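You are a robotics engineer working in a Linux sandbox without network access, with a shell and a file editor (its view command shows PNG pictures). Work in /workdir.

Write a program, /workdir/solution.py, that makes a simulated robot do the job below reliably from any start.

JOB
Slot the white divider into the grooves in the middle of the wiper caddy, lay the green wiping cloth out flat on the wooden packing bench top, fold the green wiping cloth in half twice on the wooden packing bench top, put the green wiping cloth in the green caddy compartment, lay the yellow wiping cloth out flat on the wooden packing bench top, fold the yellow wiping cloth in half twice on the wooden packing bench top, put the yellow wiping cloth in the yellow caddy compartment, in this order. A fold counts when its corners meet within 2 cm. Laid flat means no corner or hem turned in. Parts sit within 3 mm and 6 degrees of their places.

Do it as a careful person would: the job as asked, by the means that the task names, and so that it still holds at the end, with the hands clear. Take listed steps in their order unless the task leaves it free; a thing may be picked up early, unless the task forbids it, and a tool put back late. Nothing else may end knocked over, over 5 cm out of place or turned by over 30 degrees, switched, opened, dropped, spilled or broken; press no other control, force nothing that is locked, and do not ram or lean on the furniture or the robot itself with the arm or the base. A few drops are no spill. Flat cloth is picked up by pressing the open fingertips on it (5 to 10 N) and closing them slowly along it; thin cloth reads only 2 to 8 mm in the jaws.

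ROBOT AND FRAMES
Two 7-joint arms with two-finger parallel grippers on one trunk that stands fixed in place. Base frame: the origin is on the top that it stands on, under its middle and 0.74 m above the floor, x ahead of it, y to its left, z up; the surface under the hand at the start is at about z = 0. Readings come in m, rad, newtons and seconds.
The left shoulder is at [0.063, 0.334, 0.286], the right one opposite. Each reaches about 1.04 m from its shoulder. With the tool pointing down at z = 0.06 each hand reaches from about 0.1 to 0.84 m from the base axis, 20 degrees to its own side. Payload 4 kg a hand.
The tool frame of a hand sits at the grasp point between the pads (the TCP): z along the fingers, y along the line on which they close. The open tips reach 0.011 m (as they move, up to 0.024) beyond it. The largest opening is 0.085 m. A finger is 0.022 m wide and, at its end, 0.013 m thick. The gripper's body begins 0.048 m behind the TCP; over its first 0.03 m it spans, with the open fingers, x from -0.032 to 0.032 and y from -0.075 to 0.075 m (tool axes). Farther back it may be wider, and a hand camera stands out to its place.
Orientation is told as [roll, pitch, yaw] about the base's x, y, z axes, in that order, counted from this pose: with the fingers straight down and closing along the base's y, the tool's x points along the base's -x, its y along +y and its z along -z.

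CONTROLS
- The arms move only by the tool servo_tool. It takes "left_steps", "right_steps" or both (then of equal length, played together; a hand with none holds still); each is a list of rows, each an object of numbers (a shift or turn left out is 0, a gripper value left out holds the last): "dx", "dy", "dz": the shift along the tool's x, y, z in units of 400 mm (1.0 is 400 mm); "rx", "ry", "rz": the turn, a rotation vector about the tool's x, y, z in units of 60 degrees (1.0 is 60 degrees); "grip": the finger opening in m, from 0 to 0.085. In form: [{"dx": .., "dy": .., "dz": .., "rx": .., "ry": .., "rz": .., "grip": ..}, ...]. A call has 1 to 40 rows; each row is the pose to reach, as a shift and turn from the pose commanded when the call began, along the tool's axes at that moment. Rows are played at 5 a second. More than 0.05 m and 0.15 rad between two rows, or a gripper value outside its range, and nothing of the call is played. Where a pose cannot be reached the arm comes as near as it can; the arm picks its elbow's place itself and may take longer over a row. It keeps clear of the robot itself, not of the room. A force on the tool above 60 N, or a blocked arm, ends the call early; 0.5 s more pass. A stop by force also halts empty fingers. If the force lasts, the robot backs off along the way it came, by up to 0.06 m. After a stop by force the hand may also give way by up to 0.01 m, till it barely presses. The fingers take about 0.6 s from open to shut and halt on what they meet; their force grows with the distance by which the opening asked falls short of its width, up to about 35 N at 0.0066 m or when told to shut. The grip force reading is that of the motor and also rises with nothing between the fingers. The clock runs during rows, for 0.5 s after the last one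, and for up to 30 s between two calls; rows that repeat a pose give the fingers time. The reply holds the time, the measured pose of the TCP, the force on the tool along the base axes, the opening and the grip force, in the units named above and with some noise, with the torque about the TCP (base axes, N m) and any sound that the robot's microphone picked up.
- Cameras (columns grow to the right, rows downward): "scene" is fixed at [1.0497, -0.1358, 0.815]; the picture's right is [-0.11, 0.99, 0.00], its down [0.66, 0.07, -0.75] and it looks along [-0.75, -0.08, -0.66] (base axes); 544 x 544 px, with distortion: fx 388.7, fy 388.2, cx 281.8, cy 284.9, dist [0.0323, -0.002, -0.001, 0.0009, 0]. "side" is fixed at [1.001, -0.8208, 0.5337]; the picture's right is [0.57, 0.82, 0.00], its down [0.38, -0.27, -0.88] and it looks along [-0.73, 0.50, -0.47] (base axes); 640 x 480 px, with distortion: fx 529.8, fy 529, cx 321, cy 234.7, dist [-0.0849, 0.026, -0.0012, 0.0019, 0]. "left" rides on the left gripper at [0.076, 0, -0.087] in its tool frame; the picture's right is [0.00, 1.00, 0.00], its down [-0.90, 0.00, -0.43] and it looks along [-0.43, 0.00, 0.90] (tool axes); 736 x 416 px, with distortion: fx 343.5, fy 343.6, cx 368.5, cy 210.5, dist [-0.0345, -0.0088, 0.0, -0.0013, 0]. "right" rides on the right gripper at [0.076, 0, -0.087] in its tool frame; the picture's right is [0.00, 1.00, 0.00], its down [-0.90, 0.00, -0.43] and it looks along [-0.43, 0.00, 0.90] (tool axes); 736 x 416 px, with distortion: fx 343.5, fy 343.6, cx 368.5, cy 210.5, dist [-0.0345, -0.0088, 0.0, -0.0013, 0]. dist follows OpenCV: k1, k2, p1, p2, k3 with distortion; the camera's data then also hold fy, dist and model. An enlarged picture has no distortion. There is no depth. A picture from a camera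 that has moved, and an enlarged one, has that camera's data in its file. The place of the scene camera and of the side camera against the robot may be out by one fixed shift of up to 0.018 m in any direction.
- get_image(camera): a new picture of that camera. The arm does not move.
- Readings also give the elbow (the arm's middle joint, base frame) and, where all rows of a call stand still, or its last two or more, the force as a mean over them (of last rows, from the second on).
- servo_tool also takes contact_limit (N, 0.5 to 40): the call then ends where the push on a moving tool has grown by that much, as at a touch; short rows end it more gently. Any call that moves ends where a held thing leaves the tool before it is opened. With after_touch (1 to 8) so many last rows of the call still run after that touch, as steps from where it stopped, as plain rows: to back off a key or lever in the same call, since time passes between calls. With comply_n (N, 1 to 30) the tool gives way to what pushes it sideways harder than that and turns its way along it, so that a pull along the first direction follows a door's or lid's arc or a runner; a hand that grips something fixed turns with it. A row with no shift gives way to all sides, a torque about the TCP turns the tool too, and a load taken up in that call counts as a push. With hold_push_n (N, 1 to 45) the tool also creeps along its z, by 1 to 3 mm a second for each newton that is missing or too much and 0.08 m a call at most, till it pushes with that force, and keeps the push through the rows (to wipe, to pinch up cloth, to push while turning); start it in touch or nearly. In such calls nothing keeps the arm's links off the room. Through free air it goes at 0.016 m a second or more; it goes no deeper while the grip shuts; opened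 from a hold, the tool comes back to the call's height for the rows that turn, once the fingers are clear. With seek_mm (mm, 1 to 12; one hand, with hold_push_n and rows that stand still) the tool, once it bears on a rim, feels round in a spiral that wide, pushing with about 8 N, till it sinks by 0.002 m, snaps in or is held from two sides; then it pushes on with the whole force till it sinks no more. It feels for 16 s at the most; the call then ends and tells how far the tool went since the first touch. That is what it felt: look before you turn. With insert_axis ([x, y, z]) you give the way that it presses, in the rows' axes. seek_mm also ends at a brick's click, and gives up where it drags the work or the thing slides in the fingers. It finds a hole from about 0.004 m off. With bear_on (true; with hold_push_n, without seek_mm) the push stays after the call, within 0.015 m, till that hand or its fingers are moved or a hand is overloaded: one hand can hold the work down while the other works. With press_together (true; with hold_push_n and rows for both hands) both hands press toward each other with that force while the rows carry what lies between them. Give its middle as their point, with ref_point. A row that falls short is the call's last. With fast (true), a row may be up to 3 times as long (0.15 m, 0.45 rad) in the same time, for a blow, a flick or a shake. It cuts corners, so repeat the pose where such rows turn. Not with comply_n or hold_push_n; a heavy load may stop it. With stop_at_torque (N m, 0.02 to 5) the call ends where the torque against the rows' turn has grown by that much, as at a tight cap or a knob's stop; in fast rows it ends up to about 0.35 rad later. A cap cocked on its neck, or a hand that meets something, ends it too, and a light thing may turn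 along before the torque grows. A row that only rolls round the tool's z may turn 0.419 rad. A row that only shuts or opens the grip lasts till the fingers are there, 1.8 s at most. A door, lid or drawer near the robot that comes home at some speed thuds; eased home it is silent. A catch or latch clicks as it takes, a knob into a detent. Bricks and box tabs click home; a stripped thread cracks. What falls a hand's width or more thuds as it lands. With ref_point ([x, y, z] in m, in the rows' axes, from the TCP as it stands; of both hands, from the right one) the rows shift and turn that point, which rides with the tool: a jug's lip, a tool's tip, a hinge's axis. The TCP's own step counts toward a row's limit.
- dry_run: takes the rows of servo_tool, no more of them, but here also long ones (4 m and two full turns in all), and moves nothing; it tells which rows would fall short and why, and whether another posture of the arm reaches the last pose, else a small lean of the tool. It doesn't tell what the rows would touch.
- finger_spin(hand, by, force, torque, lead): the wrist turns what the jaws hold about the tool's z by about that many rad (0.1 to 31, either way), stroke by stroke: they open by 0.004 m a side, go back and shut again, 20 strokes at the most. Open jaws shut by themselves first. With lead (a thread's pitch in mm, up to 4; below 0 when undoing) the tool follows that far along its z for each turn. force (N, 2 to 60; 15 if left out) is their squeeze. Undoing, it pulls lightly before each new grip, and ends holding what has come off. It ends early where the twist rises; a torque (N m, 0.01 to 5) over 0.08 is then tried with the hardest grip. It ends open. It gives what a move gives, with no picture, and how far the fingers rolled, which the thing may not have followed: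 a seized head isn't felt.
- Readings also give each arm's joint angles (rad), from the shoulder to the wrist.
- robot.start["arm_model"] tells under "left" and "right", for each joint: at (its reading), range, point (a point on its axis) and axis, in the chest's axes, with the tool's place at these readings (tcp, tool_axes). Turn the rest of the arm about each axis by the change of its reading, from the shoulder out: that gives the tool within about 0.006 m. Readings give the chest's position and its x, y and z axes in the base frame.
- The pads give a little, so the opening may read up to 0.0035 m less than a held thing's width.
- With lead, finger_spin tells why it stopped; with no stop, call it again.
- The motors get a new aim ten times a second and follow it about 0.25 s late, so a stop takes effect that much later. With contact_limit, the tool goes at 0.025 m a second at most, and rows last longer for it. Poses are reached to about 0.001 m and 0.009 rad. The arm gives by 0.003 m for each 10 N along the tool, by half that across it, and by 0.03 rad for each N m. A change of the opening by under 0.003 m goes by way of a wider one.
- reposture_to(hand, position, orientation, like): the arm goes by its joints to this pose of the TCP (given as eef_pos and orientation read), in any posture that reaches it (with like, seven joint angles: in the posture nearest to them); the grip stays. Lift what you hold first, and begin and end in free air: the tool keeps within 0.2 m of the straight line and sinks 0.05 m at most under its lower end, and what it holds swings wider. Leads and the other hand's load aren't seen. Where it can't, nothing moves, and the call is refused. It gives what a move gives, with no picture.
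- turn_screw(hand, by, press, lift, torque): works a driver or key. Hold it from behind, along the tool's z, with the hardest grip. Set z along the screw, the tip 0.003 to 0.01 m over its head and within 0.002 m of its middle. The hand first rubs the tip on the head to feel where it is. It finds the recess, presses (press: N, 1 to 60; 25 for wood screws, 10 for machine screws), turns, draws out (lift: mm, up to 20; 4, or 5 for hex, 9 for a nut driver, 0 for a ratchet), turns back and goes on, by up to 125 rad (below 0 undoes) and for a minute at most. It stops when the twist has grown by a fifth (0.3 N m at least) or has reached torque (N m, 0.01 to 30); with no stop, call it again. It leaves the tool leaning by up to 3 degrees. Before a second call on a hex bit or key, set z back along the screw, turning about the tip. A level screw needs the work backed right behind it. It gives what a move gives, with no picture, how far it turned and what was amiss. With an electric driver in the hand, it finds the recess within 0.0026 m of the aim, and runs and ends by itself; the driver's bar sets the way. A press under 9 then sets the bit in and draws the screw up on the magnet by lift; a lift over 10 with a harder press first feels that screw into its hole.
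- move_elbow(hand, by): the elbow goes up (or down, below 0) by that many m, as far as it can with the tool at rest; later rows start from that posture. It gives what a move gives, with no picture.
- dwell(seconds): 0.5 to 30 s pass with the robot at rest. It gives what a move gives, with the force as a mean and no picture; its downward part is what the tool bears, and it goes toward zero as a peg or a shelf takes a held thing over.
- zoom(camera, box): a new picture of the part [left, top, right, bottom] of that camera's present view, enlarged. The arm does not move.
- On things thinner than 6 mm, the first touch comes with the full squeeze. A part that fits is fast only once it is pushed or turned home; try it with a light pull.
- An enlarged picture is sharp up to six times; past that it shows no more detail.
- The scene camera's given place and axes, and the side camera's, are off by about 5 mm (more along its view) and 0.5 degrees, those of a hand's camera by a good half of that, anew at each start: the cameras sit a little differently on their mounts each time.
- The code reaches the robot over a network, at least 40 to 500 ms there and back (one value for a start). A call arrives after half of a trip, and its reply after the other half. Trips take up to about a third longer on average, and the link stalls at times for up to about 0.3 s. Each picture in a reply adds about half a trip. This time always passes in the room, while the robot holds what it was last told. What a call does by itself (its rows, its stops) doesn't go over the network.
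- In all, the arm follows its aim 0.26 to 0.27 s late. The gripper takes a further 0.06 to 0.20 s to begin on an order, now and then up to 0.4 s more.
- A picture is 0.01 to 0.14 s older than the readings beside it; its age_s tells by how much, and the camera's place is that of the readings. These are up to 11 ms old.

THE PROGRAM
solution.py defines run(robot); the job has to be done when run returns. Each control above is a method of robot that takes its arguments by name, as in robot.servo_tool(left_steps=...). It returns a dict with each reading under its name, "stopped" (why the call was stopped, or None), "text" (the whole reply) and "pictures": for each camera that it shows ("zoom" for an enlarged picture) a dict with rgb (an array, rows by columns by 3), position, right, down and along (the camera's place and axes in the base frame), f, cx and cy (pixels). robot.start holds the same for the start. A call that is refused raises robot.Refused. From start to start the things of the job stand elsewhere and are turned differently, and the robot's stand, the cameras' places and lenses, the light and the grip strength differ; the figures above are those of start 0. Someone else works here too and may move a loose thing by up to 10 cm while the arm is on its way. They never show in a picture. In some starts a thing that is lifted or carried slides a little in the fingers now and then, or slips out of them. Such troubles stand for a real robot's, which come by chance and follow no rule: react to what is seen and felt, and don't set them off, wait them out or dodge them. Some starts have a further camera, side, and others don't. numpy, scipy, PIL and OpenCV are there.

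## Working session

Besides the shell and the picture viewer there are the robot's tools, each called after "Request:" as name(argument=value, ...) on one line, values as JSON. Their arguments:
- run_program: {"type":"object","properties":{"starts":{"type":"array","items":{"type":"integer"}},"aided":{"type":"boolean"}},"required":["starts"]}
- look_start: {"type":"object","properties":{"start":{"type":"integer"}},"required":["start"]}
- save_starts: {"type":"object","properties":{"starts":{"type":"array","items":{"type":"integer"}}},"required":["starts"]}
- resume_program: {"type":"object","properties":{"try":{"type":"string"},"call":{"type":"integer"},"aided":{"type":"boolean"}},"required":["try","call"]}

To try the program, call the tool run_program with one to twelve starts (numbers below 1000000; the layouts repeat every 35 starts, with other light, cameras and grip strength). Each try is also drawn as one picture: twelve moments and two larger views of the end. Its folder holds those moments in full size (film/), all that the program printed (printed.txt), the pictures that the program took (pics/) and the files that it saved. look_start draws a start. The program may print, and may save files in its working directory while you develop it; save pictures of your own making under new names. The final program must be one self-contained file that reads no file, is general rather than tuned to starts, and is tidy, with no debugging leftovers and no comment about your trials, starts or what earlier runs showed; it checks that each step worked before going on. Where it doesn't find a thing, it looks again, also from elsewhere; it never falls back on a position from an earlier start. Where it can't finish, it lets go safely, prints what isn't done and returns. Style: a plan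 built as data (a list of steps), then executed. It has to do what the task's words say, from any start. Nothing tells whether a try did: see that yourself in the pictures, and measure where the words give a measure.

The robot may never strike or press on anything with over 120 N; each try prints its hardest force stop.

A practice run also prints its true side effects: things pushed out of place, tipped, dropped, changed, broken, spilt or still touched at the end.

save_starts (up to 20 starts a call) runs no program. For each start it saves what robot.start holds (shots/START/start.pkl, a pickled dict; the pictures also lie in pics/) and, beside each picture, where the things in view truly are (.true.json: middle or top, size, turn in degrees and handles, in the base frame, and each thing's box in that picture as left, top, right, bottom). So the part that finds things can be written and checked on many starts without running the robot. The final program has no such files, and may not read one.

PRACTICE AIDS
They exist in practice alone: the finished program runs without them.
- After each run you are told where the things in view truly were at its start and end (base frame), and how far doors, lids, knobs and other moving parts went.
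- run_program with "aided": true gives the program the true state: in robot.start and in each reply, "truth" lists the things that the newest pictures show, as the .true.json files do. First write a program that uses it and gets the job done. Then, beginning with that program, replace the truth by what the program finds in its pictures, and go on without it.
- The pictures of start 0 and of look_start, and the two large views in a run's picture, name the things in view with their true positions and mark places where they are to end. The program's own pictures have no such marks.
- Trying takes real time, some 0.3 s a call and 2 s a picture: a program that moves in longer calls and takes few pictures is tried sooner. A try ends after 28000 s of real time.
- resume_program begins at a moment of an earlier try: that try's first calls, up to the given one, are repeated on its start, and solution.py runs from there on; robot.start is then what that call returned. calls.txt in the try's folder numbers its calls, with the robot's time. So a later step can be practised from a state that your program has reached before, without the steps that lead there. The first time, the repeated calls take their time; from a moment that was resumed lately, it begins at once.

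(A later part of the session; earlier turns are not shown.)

```bash
cd /workdir; cat src/base.py
```

```text
import time
import numpy as np
import cv2
from scipy import ndimage, optimize
from scipy.spatial.transform import Rotation as Rot

VERB = False
_LOG = open("log.txt", "a")
say = print
def print(*a, **k):
    say(*a, file=_LOG, flush=True)
np.set_printoptions(precision=3, suppress=True, linewidth=200)
R0 = np.diag([-1.0, 1.0, -1.0])
HANDS = ("left", "right")
SHOULDER = {"left": np.array([0.06, 0.33, 0.286]), "right": np.array([0.06, -0.33, 0.286])}
TIP = 0.024
WRIST = 0.31 + TIP
CAM = np.array([0.076, 0.0, -0.087 - TIP])
CAM_LEAN = np.radians(25.5)
UP = np.array([0.0, 0.0, 1.0])

def unit(v):
    v = np.asarray(v, float)
    return v / max(np.linalg.norm(v), 1e-12)

def heading(v):
    return float(np.arctan2(v[1], v[0]))

def along(a):
    return np.array([np.cos(a), np.sin(a)])

def at(xy, z):
    return np.array([xy[0], xy[1], z], float)

def wrap(a, period=2 * np.pi):
    return (a + period / 2) % period - period / 2

def bearing(h, p):
    return heading(np.asarray(p)[:2] - SHOULDER[h][:2])

class Pose:
    """A TCP place; the fingers point down, turned by yaw, then leaned toward `lean` (its length is the angle)."""
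    def __init__(self, p, yaw, lean=(0.0, 0.0)):
        self.p, self.yaw, self.lean = np.array(p, float), float(yaw), np.array(lean, float)
    @property
    def R(self):
        return (Rot.from_rotvec([self.lean[1], -self.lean[0], 0]) * Rot.from_rotvec([0, 0, self.yaw])).as_matrix() @ R0
    @property
    def tcp(self):
        return self.p - TIP * self.R[:, 2]
    @staticmethod
    def of(p, R, near):
        z = R[:, 2]
        lean = unit(z[:2]) * np.arccos(np.clip(-z[2], -1, 1))
        flat = Rot.from_rotvec([-lean[1], lean[0], 0]).as_matrix() @ R @ R0
        return Pose(p, near + wrap(heading(flat[:, 0]) - near), lean)
    def to(self, p):
        return Pose(p, self.yaw, self.lean)
    def by(self, d):
        return self.to(self.p + np.asarray(d, float))
    def mix(self, o, s):
        return Pose(self.p + s * (o.p - self.p), self.yaw + s * (o.yaw - self.yaw), self.lean + s * (o.lean - self.lean))

def turn_between(a, b):
    return float(np.linalg.norm(Rot.from_matrix(a.R.T @ b.R).as_rotvec()))

def reach(h, pose):
    return np.linalg.norm(pose.p - WRIST * pose.R[:, 2] - SHOULDER[h])

def within_reach(h, pose, way=None):
    """The pose, leaned out or in just so far that the wrist is in the arm's range."""
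    way = along(bearing(h, pose.p)) if way is None else way
    for extra in np.arange(0, 1.2, 0.02):
        for sign in (1, -1):
            trial = Pose(pose.p, pose.yaw, pose.lean + sign * extra * way)
            if 0.265 < reach(h, trial) < 0.71:
                return trial
    return pose

def jaw_yaw(h, p, closing, near=None):
    """The yaw, of the two that close along the heading `closing`, that suits the wrist."""
    near = bearing(h, p) + np.pi if near is None else near
    return near + wrap(closing + np.pi / 2 - near, np.pi)

def tips(opening):
    return float(np.interp(opening, [0, 0.03, 0.05, 0.07, 0.085], [0.0245, 0.0235, 0.021, 0.0165, 0.011]))

class Slipped(Exception):
    pass

class Bot:
    def __init__(self, robot):
        self.r = robot
        self.last = robot.start
        self.cmd, self.gains, self.bias = {}, {}, {}
        for h in HANDS:
            self.sync(h)
    def sync(self, h):
        self.cmd[h] = self.pose(h)
    def pose(self, h):
        p = np.array(self.last[h + "_eef_pos"], float)
        R = Rot.from_euler("xyz", self.last[h + "_orientation"]).as_matrix() @ R0
        p += TIP * R[:, 2]
        q = self.q(h)
        roll = q[6] + q[4] * np.cos(q[5])
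        near = self.cmd[h].yaw if h in self.cmd else bearing(h, p) + np.pi + (roll if h == "right" else -roll)
        return Pose.of(p, R, near)
    def q(self, h):
        return np.array(self.last[h + "_joint angles"])
    def gap(self, h):
        return self.last[h + "_finger_gap"]
    def force(self, h):
        return np.array(self.last.get(h + "_mean force", self.last[h + "_ft_force"]))
    def rows(self, h, path):
        c = self.cmd[h]
        R = c.R
        out = []
        for pose, g in path:
            d = R.T @ (pose.tcp - c.tcp) / 0.4
            w = Rot.from_matrix(R.T @ pose.R).as_rotvec() / np.radians(60)
            row = dict(zip(("dx", "dy", "dz", "rx", "ry", "rz"), map(float, (*d, *w))))
            if g is not None:
                row["grip"] = float(np.clip(g, 0, 0.085))
            out.append(row)
        return out
    def play(self, paths, **kw):
        n = len(next(iter(paths.values())))
        i = 0
        while i < n:
            j = i + 1
            while j < min(n, i + 40) and all(turn_between(self.cmd[h], paths[h][j][0]) < 2.9 for h in paths):
                j += 1
            rep = self.last = self.r.servo_tool(**{h + "_steps": self.rows(h, paths[h][i:j]) for h in paths}, **kw)
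            for h in paths:
                self.cmd[h] = goal = paths[h][j - 1][0]
                m = self.pose(h)
                e = np.linalg.norm(m.p - goal.p), turn_between(m, goal)
                off = e[0] > 0.006 or e[1] > 0.04
                if rep["stopped"] or "hold_push_n" in kw or off:
                    self.cmd[h] = m
                if VERB or (rep["stopped"] and "contact_limit" not in kw) or (off and not kw):
                    print(f"  t={rep['time_s']:.1f} n={j-i} {h} p={np.round(m.p,4)} err={e[0]*1000:.1f}mm {e[1]:.3f} f={rep[h+'_ft_force']} gap={rep[h+'_finger_gap']} q={np.round(self.q(h),2)} stop={rep['stopped']}")
                if not rep["stopped"] and not kw and (e[0] > 0.02 or e[1] > 0.2):
                    raise RuntimeError("fell short: " + rep["text"][-300:])
            if rep["stopped"]:
                if "left the tool" in rep["stopped"]:
                    raise Slipped()
                return rep
            i = j
        return rep
    def move(self, *legs, step=0.044, turn=0.14, hold=0, **kw):
        """legs: dicts hand -> Pose or (Pose, grip)"""
        hands = [h for h in HANDS if any(h in leg for leg in legs)]
        now = {h: self.cmd[h] for h in hands}
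        paths = {h: [] for h in hands}
        for leg in legs:
            goal = {h: leg.get(h, now[h]) for h in hands}
            goal = {h: g if isinstance(g, tuple) else (g, None) for h, g in goal.items()}
            n = 1
            for h, (g, _) in goal.items():
                spin = np.hypot(g.yaw - now[h].yaw, np.linalg.norm(g.lean - now[h].lean))
                n = max(n, np.linalg.norm(g.p - now[h].p) / leg.get("step", step), spin / turn)
            n = int(np.ceil(n))
            while any(turn_between(now[h].mix(g, k / n), now[h].mix(g, (k + 1) / n)) > 0.145 for h, (g, _) in goal.items() for k in range(n)):
                n += 1
            for h, (g, grip) in goal.items():
                paths[h] += [(now[h].mix(g, (k + 1) / n), grip) for k in range(n)]
                now[h] = g
        for h in hands:
            paths[h] += paths[h][-1:] * hold
        return self.play(paths, **kw)
    def grip(self, **openings):
        return self.move({h: (self.cmd[h], g) for h, g in openings.items()})
    def shot(self, cam, box=None):
        if box is None:
            rep = self.r.get_image(camera=cam)
            pic = rep["pictures"][cam]
        else:
            rep = self.r.zoom(camera=cam, box=[int(b) for b in box])
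            pic = rep["pictures"]["zoom"]
        self.seen = rep
        axes = np.array([pic[k] for k in ("right", "down", "along")])
        return {**pic, "rgb": (pic["rgb"] * self.gains.get(cam, 1)).astype(np.uint8), "position": pic["position"] - self.bias.get(cam, np.zeros(3)) @ axes}
    def calibrate(self, cam, pic, error):
        """Takes up a level error in what that picture showed."""
        self.bias[cam] = self.bias.get(cam, 0) + np.array([pic[k] for k in ("right", "down", "along")]) @ at(error, 0)

def truth(rep, name):
    for t in rep.get("truth", []):
        if t["name"] == name:
            return t

def project(pic, P):
    d = np.asarray(P, float) - pic["position"]
    z = np.maximum(d @ pic["along"], 1e-3)
    x, y = d @ pic["right"] / z, d @ pic["down"] / z
    if pic.get("dist") is not None:
        k1, k2, p1, p2, k3 = pic["dist"]
        r2 = np.minimum(x * x + y * y, 2.5)
        k = 1 + r2 * (k1 + r2 * (k2 + r2 * k3))
        x, y = x * k + 2 * p1 * x * y + p2 * (r2 + 2 * x * x), y * k + p1 * (r2 + 2 * y * y) + 2 * p2 * x * y
    return np.stack([pic["cx"] + pic["f"] * x, pic["cy"] + pic.get("fy", pic["f"]) * y], -1)

def rays(pic, px):
    px = np.asarray(px, float)
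    K = np.array([[pic["f"], 0, pic["cx"]], [0, pic.get("fy", pic["f"]), pic["cy"]], [0, 0, 1]])
    n = cv2.undistortPoints(px.reshape(-1, 1, 2), K, np.array(pic.get("dist", np.zeros(5)), float)).reshape(px.shape)
    return n[..., :1] * pic["right"] + n[..., 1:] * pic["down"] + pic["along"]

def on_plane(pic, px, z=0.0):
    d = rays(pic, px)
    return pic["position"] + d * ((z - pic["position"][2]) / d[..., 2:])

def tint(rgb, colour):
    """How strongly each pixel has the cloth's colour: about 0 on wood and grey, about 1 on the cloth."""
    r, g, b = np.moveaxis(np.log(rgb.astype(np.float32) + 4), -1, 0)
    if colour == "green":
        return np.where(g - b > 0.05, (g - r + 0.15) / 0.62, 0)
    return np.where((g - r > -0.55) & (g - r < 0.12), (g - b - 0.22) / 0.72, 0)

def colour_mask(rgb, colour):
    return tint(cv2.GaussianBlur(rgb, (0, 0), 0.7), colour) > 0.52

def largest(mask):
    lab, n = ndimage.label(mask)
    if not n:
        return mask
    return lab == 1 + np.argmax(np.bincount(lab.ravel())[1:])

def overhead(xy, height, facing, lean=0.24):
    """The pose that has the hand's camera at that height over xy, with the top of its picture toward `facing`."""
    pose = Pose(at(xy, height), facing + np.pi, along(facing) * lean)
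    return pose.by(-pose.R @ CAM)

def pinch_pose(h, spot, closing, near=None):
    """Both fingertips on the bench about `spot`, closing along the given level direction; None if out of reach."""
    side = np.array([-closing[1], closing[0]])
    for lean in sorted(np.arange(-0.5, 0.51, 0.02), key=abs):
        pose = Pose(at(spot + side * np.clip(lean / 10, -0.008, 0.008), 0.011 * abs(np.sin(lean))), jaw_yaw(h, spot, heading(closing), near), side * lean)
        if 0.258 < reach(h, pose) and reach(h, pose.by([0, 0, 0.03])) < 0.722:
            return pose

def pinch(b, grabs, opening=0.035, force=8, n=8, above=0.06, still=None):
    """grabs: hand -> Pose on the bench; still: hand -> direction toward the finger that is to stay where it is."""
    def up(g, z):
        return g.by(z * UP + g.R[:, 2] * (TIP - tips(opening)))
    b.move({h: (within_reach(h, up(g, above)), opening) for h, g in grabs.items()}, {h: up(g, 0.008) for h, g in grabs.items()}, step=0.035)
    b.play({h: [(up(g, 0.004), opening)] * 6 for h, g in grabs.items()}, hold_push_n=force)
    print("press", [(r3(b.cmd[h].p), r3(b.force(h))) for h in grabs])
    gaps = np.r_[np.linspace(opening, 0, n + 1)[1:], 0]
    b.play({h: [(b.cmd[h].by(at(still[h], 0) * (opening - x) / 2 if still else 0), x) for x in gaps] for h in grabs}, hold_push_n=force)
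    was = [(b.gap(h), b.last[h + "_finger_force"]) for h in grabs]
    b.move({h: (b.cmd[h], 0) for h in grabs}, hold=1)
    print(f"[{b.last['time_s']:.0f}] pinch", was, [(r3(b.cmd[h].p), b.gap(h), b.last[h + "_finger_force"]) for h in grabs])

def r3(x):
    return np.round(x, 3).tolist()
```

```bash
cd /workdir; cat src/air.py src/table.py
```

```text
SIDE = 0.265

def resample(c, step):
    c = np.vstack([c, c[:1]]).astype(float)
    s = np.r_[0, np.cumsum(np.linalg.norm(np.diff(c, axis=0), axis=1))]
    t = np.arange(0, s[-1], step)
    return np.stack([np.interp(t, s, c[:, 0]), np.interp(t, s, c[:, 1])], 1)

def cross(a, b):
    return a[..., 0] * b[..., 1] - a[..., 1] * b[..., 0]

def border(mask):
    c = max(cv2.findContours(mask.astype(np.uint8), cv2.RETR_EXTERNAL, cv2.CHAIN_APPROX_NONE)[0], key=len)[:, 0]
    c = ndimage.gaussian_filter1d(c.astype(float), 1.0, axis=0, mode="wrap")
    return c if cross(c, np.roll(c, -1, 0)).sum() > 0 else c[::-1]

def vertices(c, k, least):
    """Indices where an anticlockwise outline turns left by more than `least` within k points, and the turns."""
    a, b = c - np.roll(c, k, 0), np.roll(c, -k, 0) - c
    turn = np.arctan2(cross(a, b), (a * b).sum(1))
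    peak = ndimage.maximum_filter1d(turn, 2 * k + 1, mode="wrap")
    return np.nonzero((turn == peak) & (turn > least))[0], turn

def carried(pic, holder):
    """The picture with its camera told relative to the holding hand."""
    T = Rot.from_rotvec([0, 0, -holder.yaw]).as_matrix()
    return {**pic, "position": T @ (pic["position"] - holder.p), **{k: T @ pic[k] for k in ("right", "down", "along")}}

def hanging_mask(view, colour):
    m = colour_mask(view["rgb"], colour)
    lab, n = ndimage.label(m)
    g = np.mgrid[-0.03:0.031:0.01, -0.03:0.031:0.01, -0.14:-0.04:0.01].reshape(3, -1).T
    u = np.round(project(view, g)).astype(int)
    u = u[(u >= 0).all(1) & (u[:, 0] < m.shape[1]) & (u[:, 1] < m.shape[0])]
    votes = np.bincount(lab[u[:, 1], u[:, 0]], minlength=n + 1)[1:]
    if not n or not votes.max():
        return None
    return ndimage.binary_fill_holes(lab == 1 + votes.argmax())

def meet(origins, dirs):
    A = np.eye(3) - dirs[:, :, None] * dirs[:, None, :]
    return np.linalg.solve(A.sum(0), np.einsum("nij,nj->i", A, origins))

class Hanging:
    """The shape of a hanging cloth, in the holder's frame, from its silhouettes as it is turned."""
    def __init__(self, views, colour):
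        self.views, self.outside, self.rays = [], [], []
        for v in views:
            m = hanging_mask(v, colour)
            if m is None:
                continue
            self.views.append(v)
            self.outside.append(ndimage.distance_transform_edt(~m))
            c = resample(border(m), 1.0)
            idx, turn = vertices(c, 7, np.radians(35))
            idx = [i for i in idx if 6 < c[i, 1] < m.shape[0] - 6]
            d = rays(v, c[idx]) if idx else np.zeros((0, 3))
            self.rays.append((d / np.linalg.norm(d, axis=1, keepdims=True), turn[idx]))
    def excess(self, P):
        """How far points lie outside the silhouettes (m)."""
        out = []
        for v, dist in zip(self.views, self.outside):
            u = project(v, P)
            px = ndimage.map_coordinates(dist, [u[..., 1], u[..., 0]], order=1, mode="nearest")
            out.append(px * ((P - v["position"]) @ v["along"]) / v["f"])
        return np.sort(out, 0)[-2 if len(out) > 5 else -1]
    def body(self):
        g = np.mgrid[-0.15:0.15:0.004, -0.15:0.15:0.004, -0.42:-0.03:0.004].reshape(3, -1).T
        return g[self.excess(g) < 0.002]
    def points(self, tol=0.006):
        """Sharp points that several silhouettes agree on: (place, sum of their turns, count)."""
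        O = np.array([v["position"] for v in self.views])
        found = []
        for i in range(len(O)):
            for j in range(i + 1, len(O)):
                if abs(self.views[i]["along"][:2] @ self.views[j]["along"][:2]) > 0.95 * np.sum(self.views[i]["along"][:2] ** 2):
                    continue
                for a in self.rays[i][0]:
                    for b in self.rays[j][0]:
                        P = meet(O[[i, j]], np.array([a, b]))
                        used = []
                        for k, (d, turn) in enumerate(self.rays):
                            miss = np.linalg.norm(np.cross(P - O[k], d), axis=1)
                            if len(miss) and miss.min() < tol:
                                used.append((k, miss.argmin(), miss.min()))
                        if len(used) < 2:
                            continue
                        P = meet(O[[k for k, _, _ in used]], np.array([self.rays[k][0][n] for k, n, _ in used]))
                        if P[2] < -0.06 and self.excess(P[None])[0] < 0.008:
                            found.append((P, sum(self.rays[k][1][n] * (1 - 0.5 * e / tol) for k, n, e in used), {(k, n) for k, n, _ in used}))
        out, taken = [], set()
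        for P, score, used in sorted(found, key=lambda f: -f[1]):
            if len(used - taken) >= 2 and all(np.linalg.norm(P - q[0]) > 0.012 for q in out):
                out.append((P, score * len(used - taken) / len(used), len(used - taken)))
                taken |= used
        return out
    def way_in(self, body, P):
        """The level heading in which the jaws best come at P, and how wide the cloth is there."""
        near = body[(body[:, 2] > P[2] - 0.004) & (body[:, 2] < P[2] + 0.03)][:, :2] - P[:2]
        best = None
        for a in np.arange(0, 2 * np.pi, np.radians(10)):
            f, s = near @ along(a), near @ along(a + np.pi / 2)
            swept = (f < 0.026) & (np.abs(s) < 0.05)
            cost = np.sum((s[swept] / 0.02) ** 2) + 6 * np.sum(f[swept] < -0.004)
            inside = (f > 0) & (f < 0.026) & (np.abs(s) < 0.012)
            cost = (cost + 20) / (inside.sum() + 1)
            if best is None or cost < best[0]:
                best = (cost, a, np.abs(s[swept]).max() if swept.any() else 0)
        return best

def top_view(pic, centre, z=0.002, half=0.3, step=0.001):
    """The picture as a map of the level plane at height z: colours, which cells are in view, and the first cell's place."""
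    k = np.arange(-half, half, step)
    X, Y = np.meshgrid(centre[0] + k, centre[1] + k)
    u = project(pic, np.stack([X, Y, np.full_like(X, z)], -1)).astype(np.float32)
    rows, cols = pic["rgb"].shape[:2]
    seen = (u[..., 0] > 1) & (u[..., 0] < cols - 2) & (u[..., 1] > 1) & (u[..., 1] < rows - 2)
    return cv2.remap(pic["rgb"], u[..., 0], u[..., 1], cv2.INTER_LINEAR), seen, np.array(centre[:2]) - half

def fit_line(pts):
    c = pts.mean(0)
    u = np.linalg.svd(pts - c, full_matrices=False)[2][0]
    u = u if u @ (pts[-1] - pts[0]) > 0 else -u
    return c, u, float(np.sqrt(np.mean(cross(pts - c, u) ** 2)))

def crossing(a, u, b, v):
    return a + u * cross(b - a, v) / (cross(u, v) + 1e-12)

class Corner:
    def __init__(self, tip, back, ahead, flaw, index):
        self.tip, self.back, self.ahead, self.flaw, self.index = tip, back, ahead, flaw, index
        self.inward = unit(back + ahead)

class Lying:
    """A cloth on the bench, seen from above."""
    def __init__(self, pic, colour, centre, z=0.002):
        self.rgb, seen, self.origin = top_view(pic, centre, z)
        self.mask = ndimage.binary_fill_holes(largest(ndimage.binary_opening(colour_mask(self.rgb, colour) & seen, iterations=1)))
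        self.area = self.mask.sum() * 1e-6
        if self.area < 0.004:
            return
        edge = ~seen
        edge[[0, -1]] = edge[:, [0, -1]] = True
        self.whole = not (ndimage.binary_dilation(self.mask, iterations=3) & edge).any()
        self.centre = self.origin + 0.001 * np.array(ndimage.center_of_mass(self.mask))[::-1]
        self.outline = resample(self.origin + 0.001 * border(self.mask), 0.001)
        self.shade = cv2.GaussianBlur(np.log(self.rgb[..., 1].astype(np.float32) + 4), (0, 0), 1.5)
        self.corners = sorted((self.corner(i) for i in vertices(self.outline, 8, 0.6)[0]), key=lambda c: c.flaw)
    def run(self, i, a, b):
        return self.outline[(i + np.arange(a, b, np.sign(b - a))) % len(self.outline)]
    def sample(self, image, P):
        u = (np.asarray(P) - self.origin) * 1000
        return ndimage.map_coordinates(image.astype(np.float32), [u[..., 1], u[..., 0]], order=1, mode="nearest")
    def corner(self, i):
        (a, u, ea), (b, v, eb) = fit_line(self.run(i, -4, -40)), fit_line(self.run(i, 4, 40))
        tip = crossing(a, u, b, v)
        blunt = np.linalg.norm(tip - self.outline[i])
        tip = tip if blunt < 0.008 else self.outline[i]
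        s, t = np.mgrid[0.005:0.045:0.002, 0.005:0.045:0.002]
        rough = self.sample(self.shade, tip + s[..., None] * u + t[..., None] * v).std()
        flaw = abs(np.degrees(np.arccos(u @ v)) - 90) / 12 + (ea + eb) / 0.0015 + min(blunt, 0.02) / 0.005 + rough / 0.05
        return Corner(tip, u, v, flaw, i)
    def hems(self):
        """Pairs of good corners with one whole hem between them, best first."""
        found = []
        for a in self.corners:
            for b in self.corners:
                n = (b.index - a.index) % len(self.outline)
                span = np.linalg.norm(b.tip - a.tip)
                if a is not b and 0.8 * SIDE < span < 1.08 * SIDE and n * 0.001 < 1.25 * SIDE:
                    u = unit(b.tip - a.tip)
                    skew = np.arccos(np.clip(a.ahead @ u, -1, 1)) + np.arccos(np.clip(-b.back @ u, -1, 1))
                    found.append((max(a.flaw, b.flaw) + skew / 0.4 + abs(span - SIDE) / 0.02, a, b))
        return sorted(found, key=lambda f: f[0])

def draw(view, name, marks=()):
    im = np.ascontiguousarray(view.rgb[..., ::-1])
    P = lambda p: tuple(int(round(x)) for x in (np.asarray(p)[:2] - view.origin) * 1000)
    for m in marks:
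        cv2.circle(im, P(m), 3, (255, 0, 255), -1)
    for c in view.corners:
        cv2.circle(im, P(c.tip), 2, (0, 0, 255), -1)
    im = np.ascontiguousarray(im.transpose(1, 0, 2)[::-1, ::-1])
    for c in view.corners:
        x, y = P(c.tip - 0.012 * c.inward)
        cv2.putText(im, f"{c.flaw:.1f}", (600 - y - 10, 600 - x + 4), 0, 0.45, (255, 0, 0), 1, cv2.LINE_AA)
    x, y = P(view.centre)
    y, x = np.clip(600 - y, 210, 390), np.clip(600 - x, 210, 390)
    cv2.imwrite(name, im[x - 210:x + 210, y - 210:y + 210])
```

```bash
cd /workdir; cat src/caddy.py src/job1.py src/exp14.py src/main_dev.py
```

```text
CADDY = np.array([0.372, 0.186])
RIM = 0.04
DIVIDER = np.array([0.178, 0.016, 0.036])
WOOD = np.array([-0.19, 0.25])

def chroma(rgb):
    r, g, b = np.moveaxis(np.log(rgb.astype(np.float32) + 4), -1, 0)
    return np.stack([g - r, g - b], -1)

class Map:
    """A picture redrawn as a map of a level plane; its columns run along `angle`, its rows a quarter turn to the left."""
    def __init__(self, pic, centre, z, half, step=0.001, angle=0.0):
        self.centre, self.step = np.array(centre[:2], float), step
        self.axes = np.array([along(angle), along(angle + np.pi / 2)])
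        self.middle = np.round(np.broadcast_to(half, 2) / step)
        cells = np.stack(np.meshgrid(*(np.arange(2 * n + 1) for n in self.middle)), -1)
        self.xy = self.place(cells)
        u = project(pic, np.dstack([self.xy, np.full(cells.shape[:2], z)])).astype(np.float32)
        rows, cols = pic["rgb"].shape[:2]
        self.seen = (u[..., 0] > 1) & (u[..., 0] < cols - 2) & (u[..., 1] > 1) & (u[..., 1] < rows - 2)
        self.rgb = cv2.remap(pic["rgb"], u[..., 0], u[..., 1], cv2.INTER_LINEAR)
    def place(self, cell):
        return self.centre + (np.asarray(cell, float) - self.middle) * self.step @ self.axes
    def sample(self, image, xy):
        cell = (np.asarray(xy) - self.centre) @ self.axes.T / self.step + self.middle
        return ndimage.map_coordinates(image.astype(np.float32), [cell[..., 1], cell[..., 0]], order=1, mode="nearest")
    def wood(self):
        return (np.linalg.norm(chroma(cv2.blur(self.rgb, (3, 3))) - WOOD, axis=-1) < 0.15) & self.seen
    def mean(self, image, size, shift=(0, 0)):
        """For each cell, the mean of the image over a box of that size, that far from the cell."""
        box = cv2.blur(image.astype(np.float32), tuple(int(round(s / self.step)) | 1 for s in size))
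        return ndimage.shift(box, -np.round(np.array(shift[::-1]) / self.step), order=0)

def white_balance(pic, centre):
    """Gains that give the bench top its usual colour."""
    bench = Map(pic, centre, 0, (0.18, 0.3), 0.004)
    tints = chroma(bench.rgb)[bench.seen]
    tints = tints[tints[:, 1] - tints[:, 0] > 0.2]
    mode = np.median(tints, 0)
    for _ in range(5):
        mode = tints[np.linalg.norm(tints - mode, axis=1) < 0.1].mean(0)
    red, blue = np.exp(mode - WOOD)
    return np.array([red, 1, blue]) / max(red, 1, blue)

def best_match(pic, centre, z, half, score, angles):
    """The best (score, place, angle) of a score that is worked out on maps turned by each angle."""
    found = []
    for a in angles:
        m = Map(pic, centre, z, half, 0.003, a)
        s = score(m)
        cell = np.unravel_index(s.argmax(), s.shape)
        found.append((float(s[cell]), m.xy[cell], a))
    return max(found, key=lambda f: f[0])

def caddy_score(m):
    wood = m.wood()
    inside = m.mean(m.seen & ~wood, CADDY - 0.02)
    flanks = [m.mean(wood, (CADDY[0], 0.012), (0, s * (CADDY[1] / 2 + 0.02))) for s in (1, -1)]
    ends = [m.mean(wood, (0.009, CADDY[1]), (s * (CADDY[0] / 2 + 0.012), 0)) for s in (1, -1)]
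    return inside * (0.7 * np.minimum(*flanks) + 0.15 * sum(ends))

def measure_caddy(pic, centre, angle):
    """The middle and direction of the rim's outline, in a picture taken from above its middle."""
    for _ in range(3):
        m = Map(pic, centre, RIM, CADDY / 2 + 0.03, 0.0005, angle)
        warm = chroma(m.rgb) @ [-1, 1]
        across = np.arange(0.02, -0.02, -0.00025)
        def edge(axis, sign, places):
            found = []
            for t in places:
                xy = m.centre + m.axes[axis] * sign * (CADDY[axis] / 2 + across[:, None, None]) + m.axes[1 - axis] * (t + np.arange(-4, 5)[:, None] * 0.001)
                profile = m.sample(warm, xy).mean(1)
                fall = -ndimage.gaussian_filter1d(profile, 3, order=1)
                k = int(np.clip(fall.argmax(), 8, len(fall) - 9))
                weight = np.maximum(fall[k - 8:k + 9] - 0.3 * fall[k], 0)
                found.append(sign * (across[k - 8:k + 9] @ weight / (weight.sum() + 1e-9)))
            return np.array(found)
        places = np.r_[-0.16:-0.03:0.02, 0.04:0.17:0.02]
        sides = (edge(1, 1, places) + edge(1, -1, places)) / 2
        ends = [np.median(edge(0, s, (-0.074, -0.066, 0.066, 0.074))) for s in (1, -1)]
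        slope = np.median((sides[7:] - sides[:7]) / (places[7:] - places[:7]))
        centre = m.centre + m.axes[0] * np.mean(ends) + m.axes[1] * np.median(sides - slope * places)
        angle += slope
    return centre, angle, ends[0] - ends[1]

def whiteness(m):
    return m.rgb.min(-1).astype(np.float32) * m.seen

def divider_score(m):
    white = whiteness(m)
    core = m.mean(white, (0.03, 0.008))
    lift = core - np.maximum(*(m.mean(white, (0.03, 0.009), (0, s)) for s in (-0.036, 0.036)))
    parts = [m.mean(lift, (0, 0), (s, 0)) for s in (-0.06, -0.03, 0, 0.03, 0.06)]
    beyond = np.maximum(*(m.mean(lift, (0, 0), (s, 0)) for s in (-0.125, 0.125)))
    return (np.min(parts, 0) + np.mean(parts, 0) - np.maximum(beyond, 0)) / 2

def measure_divider(pic, centre, angle, z=DIVIDER[2]):
    """The middle, direction, length and width of the divider's top face."""
    m = Map(pic, centre, z, (0.13, 0.06), 0.0005, angle)
    white = cv2.GaussianBlur(whiteness(m), (0, 0), 1)
    top = np.percentile(white[100:141, 160:361], 80)
    mask = largest(ndimage.binary_opening(white > 0.5 * top + 0.5 * np.median(white), iterations=3))
    pts = m.xy[mask]
    centre, u, _ = fit_line(pts)
    s, t = (pts - centre) @ u, cross(u, pts - centre)
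    ends = np.percentile(s[np.abs(t) < 0.0015], [0.2, 99.8])
    return centre + u * ends.mean(), heading(u), ends[1] - ends[0], t[np.abs(s) < 0.06].std() * np.sqrt(12)

class Trouble(Exception):
    pass

class Job:
    def __init__(self, robot):
        self.b = Bot(robot)
        self.n = 0
    def t(self):
        return round(self.b.last["time_s"])
    def survey(self):
        b = self.b
        for dx, dy in ((0, 0), (0.05, -0.2), (0, 0.2)):
            spots = {"left": np.array([0.35 + dx, 0.22 + dy]), "right": np.array([0.33 + dx, -0.45 + dy])}
            b.move({h: (overhead(spots[h], 0.6, 0), 0.085) for h in HANDS})
            pics = {}
            for h in HANDS:
                b.gains[h] = 1
                pic = b.shot(h)
                b.gains[h] = white_balance(pic, (spots[h][0], spots[h][1] / 2))
                pics[h] = {**pic, "rgb": (pic["rgb"] * b.gains[h]).astype(np.uint8)}
            score, centre, angle = best_match(pics["left"], spots["left"], RIM, 0.55, caddy_score, np.radians(np.arange(-90, 90, 6)))
            if score > 0.7:
                break
        else:
            raise Trouble("the caddy was not found")
        self.pics = pics
        found = []
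        for side in (1, -1):
            b.move({"left": overhead(centre, 0.34, angle + side * np.pi / 2)}, hold=1)
            pic = b.shot("left")
            found.append(measure_caddy(pic, centre, angle))
        print("caddy", [np.round(np.r_[f[0], f[1], f[2]], 4).tolist() for f in found])
        self.caddy, self.angle = (found[0][0] + found[1][0]) / 2, (found[0][1] + found[1][1]) / 2
        b.calibrate("left", pic, found[1][0] - self.caddy)
    def find_divider(self, pic=None):
        b = self.b
        for shift in ((0, 0.1), (0.08, -0.1), (-0.05, 0.25)):
            if pic is None:
                b.move({"left": (within_reach("left", overhead(self.caddy + shift, 0.55, 0)), 0.085)})
                pic = b.shot("left")
            score, centre, angle = best_match(pic, self.caddy, 0.03, 0.48, divider_score, np.radians(np.arange(-90, 90, 5)))
            if score > 35:
                return centre, angle
            pic = None
        raise Trouble("the divider was not found")
    def size_up_divider(self, centre, angle, z=DIVIDER[2]):
        b = self.b
        out = bearing("left", centre)
        b.move({"left": (within_reach("left", overhead(centre, 0.34, out + wrap(angle + np.pi / 2 - out, np.pi))), 0.085)}, hold=1)
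        found = measure_divider(b.shot("left"), centre, angle, z)
        T = truth(b.seen, "white divider")
        print(f"[{self.t()}] divider", np.round(np.r_[found[0], np.degrees(found[1]), found[2:]], 4).tolist(), T and (T["centre"], T["yaw"], T["tilt"]))
        return found
    def slot_divider(self):
        b = self.b
        pic = self.pics["left"]
        for attempt in range(8):
            centre, angle, length, width = self.size_up_divider(*self.find_divider(pic))
            pic = None
            if abs(length - DIVIDER[0]) > 0.012:
                continue
            grab = Pose(at(centre, 0.012), jaw_yaw("left", centre, angle + np.pi / 2))
            b.move({"left": (grab.by([0, 0, 0.11]), 0.045)})
            again = measure_divider(b.shot("left"), centre, angle)
            print("again", np.round(np.r_[again[0], np.degrees(again[1]), again[2:]], 4).tolist())
            if np.linalg.norm(again[0] - centre) > 0.004 or abs(wrap(again[1] - angle, np.pi)) > 0.05:
                continue
            b.move({"left": grab.by([0, 0, 0.036])})
            if b.move({"left": grab}, contact_limit=5)["stopped"]:
                print("touched")
                b.move({"left": grab.by([0, 0, 0.11])})
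                continue
            b.grip(left=0)
            print("gap", b.gap("left"), b.last["left_finger_force"])
            try:
                if self.lower_into_grooves(grab):
                    self.size_up_divider(self.caddy, self.angle + np.pi / 2, RIM)
                    return
            except Slipped:
                b.r.dwell(seconds=1); b.shot("left"); print("SLIPPED", truth(b.seen, "white divider")); return
    def lower_into_grooves(self, grab):
        """One end goes in first and is eased against its wall, which lines the other end up."""
        b = self.b
        slot = Pose(at(self.caddy, 0.016), jaw_yaw("left", self.caddy, self.angle))
        way = along(self.angle + np.pi / 2)
        def tilted(shift, z, tilt=0.045):
            return Pose(slot.p + at(way * shift, z), slot.yaw, -way * tilt)
        b.move({"left": grab.by([0, 0, 0.056])}, {"left": tilted(-0.003, 0.052)}, {"left": tilted(-0.003, 0.046)}, hold=1, step=0.03)
        b.shot("left"); print("held", truth(b.seen, "white divider"))
        if not b.move({"left": tilted(-0.003, 0.0365)}, contact_limit=6)["stopped"]:
            b.move({"left": tilted(0.002, 0.0365)}, step=0.002, hold=1)
            print("side", b.force("left"))
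            b.move({"left": tilted(0.0015, 0.031, 0)}, {"left": tilted(0.0005, 0.02, 0)}, {"left": tilted(0.0005, -0.004, 0)}, contact_limit=8)
        print("in", bool(b.last["stopped"]), np.round(b.cmd["left"].p, 4), b.force("left"))
        seated = b.cmd["left"].p[2] < slot.p[2] + 0.004
        if not seated:
            b.move({"left": slot.by([0, 0, 0.065])}, {"left": grab.by([0, 0, 0.07])}, {"left": grab.by([0, 0, 0.03])}, step=0.03)
            b.move({"left": grab.by([0, 0, -0.004])}, contact_limit=12)
        b.move({"left": (b.cmd["left"], 0.035)}, {"left": b.cmd["left"].by([0, 0, 0.08])})
        return seated
def main(job):
    job.survey()
    job.slot_divider()

def run(robot):
    import traceback
    try:
        main(Job(robot))
    except Exception as e:
        print(traceback.format_exc()[-900:]); say("EXC", repr(e)[:150])
```

```bash
cd /workdir; cat src/exp9.py; echo -------; cat src/exp11.py; cat tools/show.sh tools/env.py tools/mont.py
```

```text
class Job:
    def __init__(self, robot):
        self.b = Bot(robot)
        C = truth(robot.start, "wiper caddy")
        self.wall = C["centre"][1] - 0.093
        self.spot = np.array([0.375, self.wall - 0.19])
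        self.where = {c: np.array(truth(robot.start, c + " wiping cloth")["centre"][:2]) for c in ("green", "yellow")}
        self.n = 0
    def t(self):
        return round(self.b.last["time_s"])
    def parked(self):
        return Pose([0.42, max(self.wall + 0.25, 0.1), 0.3], np.pi * 0.8)
    def look(self, colour, tag=""):
        b = self.b
        for _ in range(3):
            c = self.where[colour]
            a = bearing("right", c)
            pose = Pose(at(c, 0.5), a + np.pi, along(a) * 0.24)
            pose = within_reach("right", pose.by(-pose.R @ CAM))
            b.move({"left": (self.parked(), 0.085), "right": (pose, 0.085)})
            view = Lying(b.shot("right", [118, 0, 618, 283]), colour, c)
            self.where[colour] = view.centre
            if view.whole:
                break
        self.n += 1
        draw(view, f"v{self.n:02d}_{tag}.png")
        print(f"[{self.t()}] look {self.n} area {view.area / SIDE ** 2:.3f} at", view.centre, "flaws", np.round([c.flaw for c in view.corners[:5]], 1), "hems", [r3((s, np.linalg.norm(p.tip - q.tip))) for s, p, q in view.hems()[:4]])
        return view
    def hang(self, colour, view, tail):
        b = self.b
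        c = min(view.corners, key=lambda c: c.flaw + (0 if tail is None else np.linalg.norm(c.tip - tail) / 0.015))
        t = c.tip + 0.035 * c.inward
        pinch(b, {"right": within_reach("right", Pose(at(t, 0), jaw_yaw("right", t, heading(c.inward) + np.pi / 2)))}, 0.035, above=0.09, n=4)
        if b.gap("right") < 0.0007:
            b.move({"right": b.cmd["right"].by([0, 0, 0.1])})
            return None
        H = np.array([0.40, self.wall - 0.13, 0.456])
        a0 = bearing("right", H) + np.pi
        way = np.radians(-100)
        eye = Pose(at(H[:2] - 0.236 * along(way), 0.32), way + np.pi, along(way) * np.radians(88))
        b.move({"right": within_reach("right", b.cmd["right"].by([0, 0, 0.25]))}, {"right": Pose(H, a0 - 1.9), "left": Pose(eye.p + [0, 0.08, 0], way + np.pi, along(way) * 0.5)}, {"left": eye})
        self.where[colour] = H[:2]
        if b.gap("right") < 0.0007:
            print("slipped")
            return None
        for attempt in range(3):
            views = []
            for k in range(8) if attempt % 2 == 0 else range(7, -1, -1):
                b.move({"right": Pose(H, a0 - 1.9 + k * 0.52), "left": (eye, 0.085)}, hold=2)
                views.append(carried(b.shot("left"), b.pose("right")))
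                if k == 1 and attempt == 0:
                    m = hanging_mask(views[-1], colour)
                    d = rays(views[-1], border(m))
                    o = views[-1]["position"]
                    s = -(o[:2] @ d[:, :2].T) / (d[:, :2] ** 2).sum(1)
                    drop = -(o[2] + s * d[:, 2]).min()
                    print(f"[{self.t()}] drop {drop:.3f}")
                    if drop < 1.08 * SIDE:
                        return self.trail(colour, H, drop)
            import pickle; pickle.dump(views, open(f"views{self.n}_{attempt}.pkl", "wb"))
            shape = Hanging(views, colour)
            body = shape.body()
            pts = shape.points()
            print("lowest", body[:, 2].min().round(3), [r3((np.linalg.norm(P), round(s, 1))) for P, s, n in pts[:6]])
            pts = [(P, s, shape.way_in(body, P)) for P, s, n in pts if 0.6 * SIDE < np.linalg.norm(P) < -body[:, 2].min() - 0.04]
            if not pts:
                break
            P, s, (cost, a, width) = min(pts, key=lambda p: abs(np.linalg.norm(p[0]) - 0.86 * SIDE) / 0.02 - min(p[1], 5) + p[2][0] / 2)
            yaw = a0 + wrap(way - a - a0)
            yaw = a0 + np.clip(yaw - a0, -2.8, 2.8)
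            W = H + Rot.from_rotvec([0, 0, yaw]).apply(P)
            grab = Pose(W + [0, 0, 0.008] + at(along(way), 0) * 0.028, way + np.pi, along(way) * np.radians(80))
            b.move({"right": Pose(H, yaw), "left": (grab.by(-0.08 * grab.R[:, 2]), 0.045)}, hold=3)
            b.move({"left": grab}, step=0.02)
            b.shot("left")
            b.play({"left": [(grab, x) for x in (0.03, 0.02, 0.01, 0, 0)]})
            dist = np.linalg.norm(P)
            print(f"[{self.t()}] grab dist {dist:.3f} score {s:.1f} cost {cost:.1f} width {width:.3f} gap", b.gap("left"))
            if b.gap("left") > 0.0006:
                yc = self.spot[1]
                L = Pose([0.47, yc + dist / 2 - 0.025, 0.31], np.pi / 2, [0.2, -0.55])
                R = Pose([0.47, yc - dist / 2 + 0.025, 0.31], yaw + wrap(np.pi / 2 - yaw, np.pi))
                R.yaw += np.pi * (R.yaw < a0 - 2.4) - np.pi * (R.yaw > a0 + 2.0)
                b.move({"left": L, "right": R}, step=0.03)
                self.lay(colour, -1)
                return None
            b.move({"left": (grab, 0.045)}, {"left": grab.by(-0.08 * grab.R[:, 2])})
        return self.trail(colour, H, -body[:, 2].min())
    def trail(self, colour, H, drop):
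        b = self.b
        R = b.cmd["right"]
        R = Pose(R.p, np.pi + np.clip(R.yaw - np.pi, -1.6, 1))
        b.move({"right": R.to(at(H, drop + 0.01)), "left": self.parked()}, {"right": R.to(at(H[:2] - [0, drop + 0.03], 0.03)), "step": 0.03})
        b.move({"right": (b.cmd["right"], 0.05)}, {"right": b.cmd["right"].by([0, -0.02, 0.1])})
        self.where[colour] = H[:2] - [0, drop / 2 + 0.03]
        return H[:2] - [0, 0.03]
    def lay(self, colour, way):
        b = self.b
        L, R = b.cmd["left"], b.cmd["right"]
        b.move({"left": L.by([0, 0.06, 0]), "right": R.by([0, -0.06, 0])}, contact_limit=2.5)
        L, R = b.cmd["left"].by([0, -0.006, 0]), b.cmd["right"].by([0, 0.006, 0])
        print(f"[{self.t()}] taut {L.p[1] - R.p[1]:.3f}", bool(b.last["stopped"]), b.gap("left"), b.gap("right"))
        b.shot("scene")
        end = self.spot[0] + way * (SIDE / 2 - 0.02)
        def both(x, z):
            return {"left": within_reach("left", L.to([x, L.p[1], z])), "right": within_reach("right", R.to([x, R.p[1], z]))}
        b.move(both(end - way * 0.28, 0.25), {**both(end - way * 0.06, 0.03), "step": 0.025}, {**both(end, 0.008), "step": 0.02})
        print(b.q("left"), b.q("right"))
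        b.grip(left=0.035, right=0.035)
        b.move(both(end + way * 0.02, 0.03), both(end + way * 0.02, 0.15))
        self.where[colour] = self.spot
    def relay(self, colour, view, hem):
        b = self.b
        _, p, q = hem
        if (p.tip - q.tip) @ [0.3, 1] < 0:
            p, q = q, p
        turn = wrap(np.pi / 2 - heading(p.tip - q.tip))
        grabs = {}
        for h, c in (("left", p), ("right", q)):
            t = c.tip + 0.035 * c.inward
            grabs[h] = within_reach(h, Pose(at(t, 0), jaw_yaw(h, t, heading(c.inward) + np.pi / 2, bearing(h, t) + np.pi - turn / 2)))
        pinch(b, grabs, 0.03, n=4)
        if min(b.gap(h) for h in HANDS) < 0.0007:
            b.grip(left=0.03, right=0.03)
            b.move({h: b.cmd[h].by([0, 0, 0.1]) for h in HANDS})
            return
        way = -1 if cross(p.tip - q.tip, p.inward + q.inward) < 0 else 1
        span = np.linalg.norm(grabs["left"].p - grabs["right"].p) - 0.03
        mid = (grabs["left"].p + grabs["right"].p) / 2
        def held(mid, a, z):
            return {h: within_reach(h, Pose(at(mid[:2] + s * span / 2 * along(np.pi / 2 - turn + a), z), grabs[h].yaw + a)) for h, s in (("left", 1), ("right", -1))}
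        goal = np.array([self.spot[0] - way * 0.1, self.spot[1]])
        b.move(held(mid, 0, 0.05), *[held(mid[:2] + (goal - mid[:2]) * k / 3, turn * k / 3, 0.2 + 0.03 * k) for k in range(4)], step=0.035)
        self.lay(colour, way)
    def flatten(self, colour):
        tail, again = None, 0
        for attempt in range(6):
            view = self.look(colour)
            hems = view.hems()
            if len(hems) == 4 and hems[-1][0] < 4 and view.area > 0.93 * SIDE ** 2:
                return view
            if hems and hems[0][0] < 7 and again < 3:
                again += 1
                self.relay(colour, view, hems[0])
            else:
                again = 0
                tail = self.hang(colour, view, tail)

def run(robot):
    job = Job(robot)
    job.flatten("green")
-------
class Job:
    def __init__(self, robot):
        self.b = Bot(robot)
        C = truth(robot.start, "wiper caddy")
        self.wall = C["centre"][1] - 0.093
        self.spot = np.array([0.375, self.wall - 0.19])
        self.where = {c: np.array(truth(robot.start, c + " wiping cloth")["centre"][:2]) for c in ("green", "yellow")}
        self.n = 0
    def t(self):
        return round(self.b.last["time_s"])
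    def parked(self):
        return Pose([0.42, max(self.wall + 0.25, 0.1), 0.3], np.pi * 0.8)
    def look(self, colour, tag=""):
        b = self.b
        for _ in range(3):
            c = self.where[colour]
            a = bearing("right", c)
            pose = Pose(at(c, 0.5), a + np.pi, along(a) * 0.24)
            pose = within_reach("right", pose.by(-pose.R @ CAM))
            b.move({"left": (self.parked(), 0.085), "right": (pose, 0.085)})
            view = Lying(b.shot("right", [118, 0, 618, 283]), colour, c)
            self.where[colour] = view.centre
            if view.whole:
                break
        self.n += 1
        draw(view, f"v{self.n:02d}_{tag}.png")
        print(f"[{self.t()}] look {self.n} area {view.area / SIDE ** 2:.3f} at", view.centre, "flaws", np.round([c.flaw for c in view.corners[:5]], 1), "hems", [r3((s, np.linalg.norm(p.tip - q.tip))) for s, p, q in view.hems()[:4]])
        return view

    def pair(self, held, mid, turn, z):
        """The held poses moved as one body: their middle to mid, turned about it."""
        c = np.mean([p.p[:2] for p in held.values()], 0)
        T = Rot.from_rotvec([0, 0, turn])
        return {h: within_reach(h, Pose(at(mid, z) + T.apply(at(p.p[:2] - c, 0)), p.yaw + turn)) for h, p in held.items()}
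    def relay(self, colour, view, hem):
        b = self.b
        _, p, q = hem
        ends = [(p.tip, p.ahead, p.back), (q.tip, q.back, q.ahead)]
        if (p.tip - q.tip) @ [0.3, 1] < 0:
            ends.reverse()
        line = ends[0][0] - ends[1][0]
        turn = wrap(np.pi / 2 - heading(line))
        ends = dict(zip(HANDS, ends))
        grabs = {h: pinch_pose(h, tip + 0.028 * u + 0.010 * v, u, bearing(h, tip) + np.pi - turn / 2) for h, (tip, u, v) in ends.items()}
        pinch(b, grabs, 0.042, still={h: e[1] for h, e in ends.items()})
        slack = at(unit(line), 0) * 0.002
        held = {'left': b.cmd['left'].by(-slack), 'right': b.cmd['right'].by(slack)}
        way = -1 if cross(line, ends["left"][2]) < 0 else 1
        mid = (held["left"].p + held["right"].p)[:2] / 2
        end = self.spot + [way * (SIDE / 2 - 0.01), 0]
        goal = end - [way * 0.26, 0]
        b.move(self.pair(held, mid, 0, 0.05), *[self.pair(held, mid + (goal - mid) * k / 3, turn * k / 3, 0.17 + 0.04 * k) for k in range(4)], step=0.035, hold=2)
        b.shot("scene")
        print(b.q("left"), b.q("right"), b.gap("left"), b.gap("right"), b.force("left"))
        b.move(self.pair(held, goal, turn, 0.255), self.pair(held, end - [way * 0.03, 0], turn, 0.025), self.pair(held, end, turn, 0.004), step=0.022)
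        T = Rot.from_rotvec([0, 0, turn])
        b.play({h: [(b.cmd[h].by(-T.apply(at(e[1], 0)) * x / 2 - UP * (TIP - tips(x))), x) for x in (0.012, 0.024, 0.036, 0.048, 0.048)] for h, e in ends.items()})
        b.move({h: within_reach(h, b.cmd[h].by([0, 0, 0.12])) for h in HANDS})
        self.where[colour] = self.spot
    def axes(self, view):
        rect = cv2.minAreaRect(view.outline.astype(np.float32))
        a = wrap(np.radians(rect[2]), np.pi / 2)
        u, v = along(a), along(a + np.pi / 2)
        s, t = view.outline @ u, view.outline @ v
        lo, hi = np.percentile(s, [8, 92]), np.percentile(t, [8, 92])
        print("rect", r3(a), r3(np.diff(lo)), r3(np.diff(hi)))
        return u * lo.mean() + v * hi.mean(), u, v, np.diff(lo)[0], np.diff(hi)[0]

def run(robot):
    job = Job.__new__(Job)
    job.b = b = Bot(robot); job.wall = -0.178; job.spot = np.array([0.375, -0.368]); job.where = {"green": job.spot}; job.n = 0
    view = job.look("green")
    job.relay("green", view, view.hems()[0])
    view = job.look("green")
    c, u, v, lu, lv = job.axes(view)
    grabs = {h: pinch_pose(h, c + s * v * (lv / 2 - 0.012), u) for h, s in (("left", 1), ("right", -1))}
    pinch(b, grabs, opening=0.045)
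    held = {h: b.cmd[h] for h in HANDS}
    turn = -heading(u)
    b.move(job.pair(held, c, 0, 0.1), job.pair(held, job.spot - [0.03, 0], turn, 0.15), step=0.025, hold=2)
    b.shot("scene"); b.shot("side")
    b.move(job.pair(held, job.spot + [-0.03, 0], turn, 0.13), job.pair(held, job.spot + [0.08, 0], turn, 0.02), job.pair(held, job.spot + [0.1, 0], turn, 0.008), step=0.02)
    b.grip(left=0.03, right=0.03)
    b.move(job.pair(held, job.spot + [0.12, 0], turn, 0.03), job.pair(held, job.spot + [0.12, 0], turn, 0.12))
    view = job.look("green")
    b.shot("side", [100, 200, 500, 480])
    c, u, v, lu, lv = job.axes(view)
    pinch(b, {"right": pinch_pose("right", c, v, np.pi)}, opening=0.045)
    held = {"right": b.cmd["right"]}
    b.move(job.pair(held, c, 0, 0.16), step=0.025, hold=2)
    b.shot("scene"); b.shot("side")
    b.move(job.pair(held, c, 0, 0.135), job.pair(held, c - v * 0.12, 0, 0.02), job.pair(held, c - v * 0.14, 0, 0.01), step=0.02)
    b.grip(right=0.03)
    b.move(job.pair(held, c - v * 0.16, 0, 0.03), job.pair(held, c - v * 0.16, 0, 0.12))
    view = job.look("green")
#!/bin/bash
# usage: show.sh NNN [width] [cols]: logs + montage of the v*.png of run NNN
cd /workdir; N=$1
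python3 - "$N" "${2:-260}" "${3:-6}" <<'PY'
import sys,glob,re; sys.path.insert(0,'tools')
from mont import mont
F=[];Lb=[]
for d in sorted(glob.glob(f'runs/{sys.argv[1]}_start*'),key=lambda d:int(d.split('start')[1])):
    for f in sorted(glob.glob(d+'/v[0-9]*.png')):
        F.append(f);Lb.append('s'+d.split('start')[1]+' '+f.split('/')[-1][1:-4])
mont(F,'view/a.png',int(sys.argv[3]),int(sys.argv[2]),Lb)
PY
import sys,glob,pickle,json; sys.path.insert(0,'/workdir/tools')
exec(open('/workdir/src/base.py').read().replace('open("log.txt", "a")','sys.stdout'))
for _f in ('air','table'):
    try: exec(open(f'/workdir/src/{_f}.py').read())
    except FileNotFoundError: pass
from mont import mont
def load(f):
    p=json.load(open(f[:-4]+'.json'))
    for k in ('position','right','down','along','dist'):
        if k in p: p[k]=np.array(p[k])
    p['rgb']=cv2.imread(f)[...,::-1].copy()
    return p
import sys,cv2,numpy as np
def mont(files,out,cols,w=None,labels=None):
    ims=[cv2.imread(f) if isinstance(f,str) else f for f in files]
    w=w or ims[0].shape[1]
    h=int(np.median([i.shape[0]*w/i.shape[1] for i in ims]))
    def fit(i):
        s=min(w/i.shape[1],h/i.shape[0])
        return cv2.resize(i,(int(i.shape[1]*s),int(i.shape[0]*s)),interpolation=cv2.INTER_AREA if s<1 else cv2.INTER_CUBIC)
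    ims=[fit(i) for i in ims]
    rows=(len(ims)+cols-1)//cols
    M=np.zeros((rows*h,cols*w,3),np.uint8)
    for k,i in enumerate(ims):
        r,c=divmod(k,cols); M[r*h:r*h+i.shape[0],c*w:c*w+i.shape[1]]=i
        lab=labels[k] if labels else (files[k].split('/')[-1][:-4] if isinstance(files[k],str) else str(k))
        cv2.putText(M,lab,(c*w+3,r*h+14),cv2.FONT_HERSHEY_SIMPLEX,0.5,(0,0,255),1,cv2.LINE_AA)
    cv2.imwrite(out,M)
if __name__=='__main__':
    mont(sys.argv[4:],sys.argv[1],int(sys.argv[2]),int(sys.argv[3]))
```

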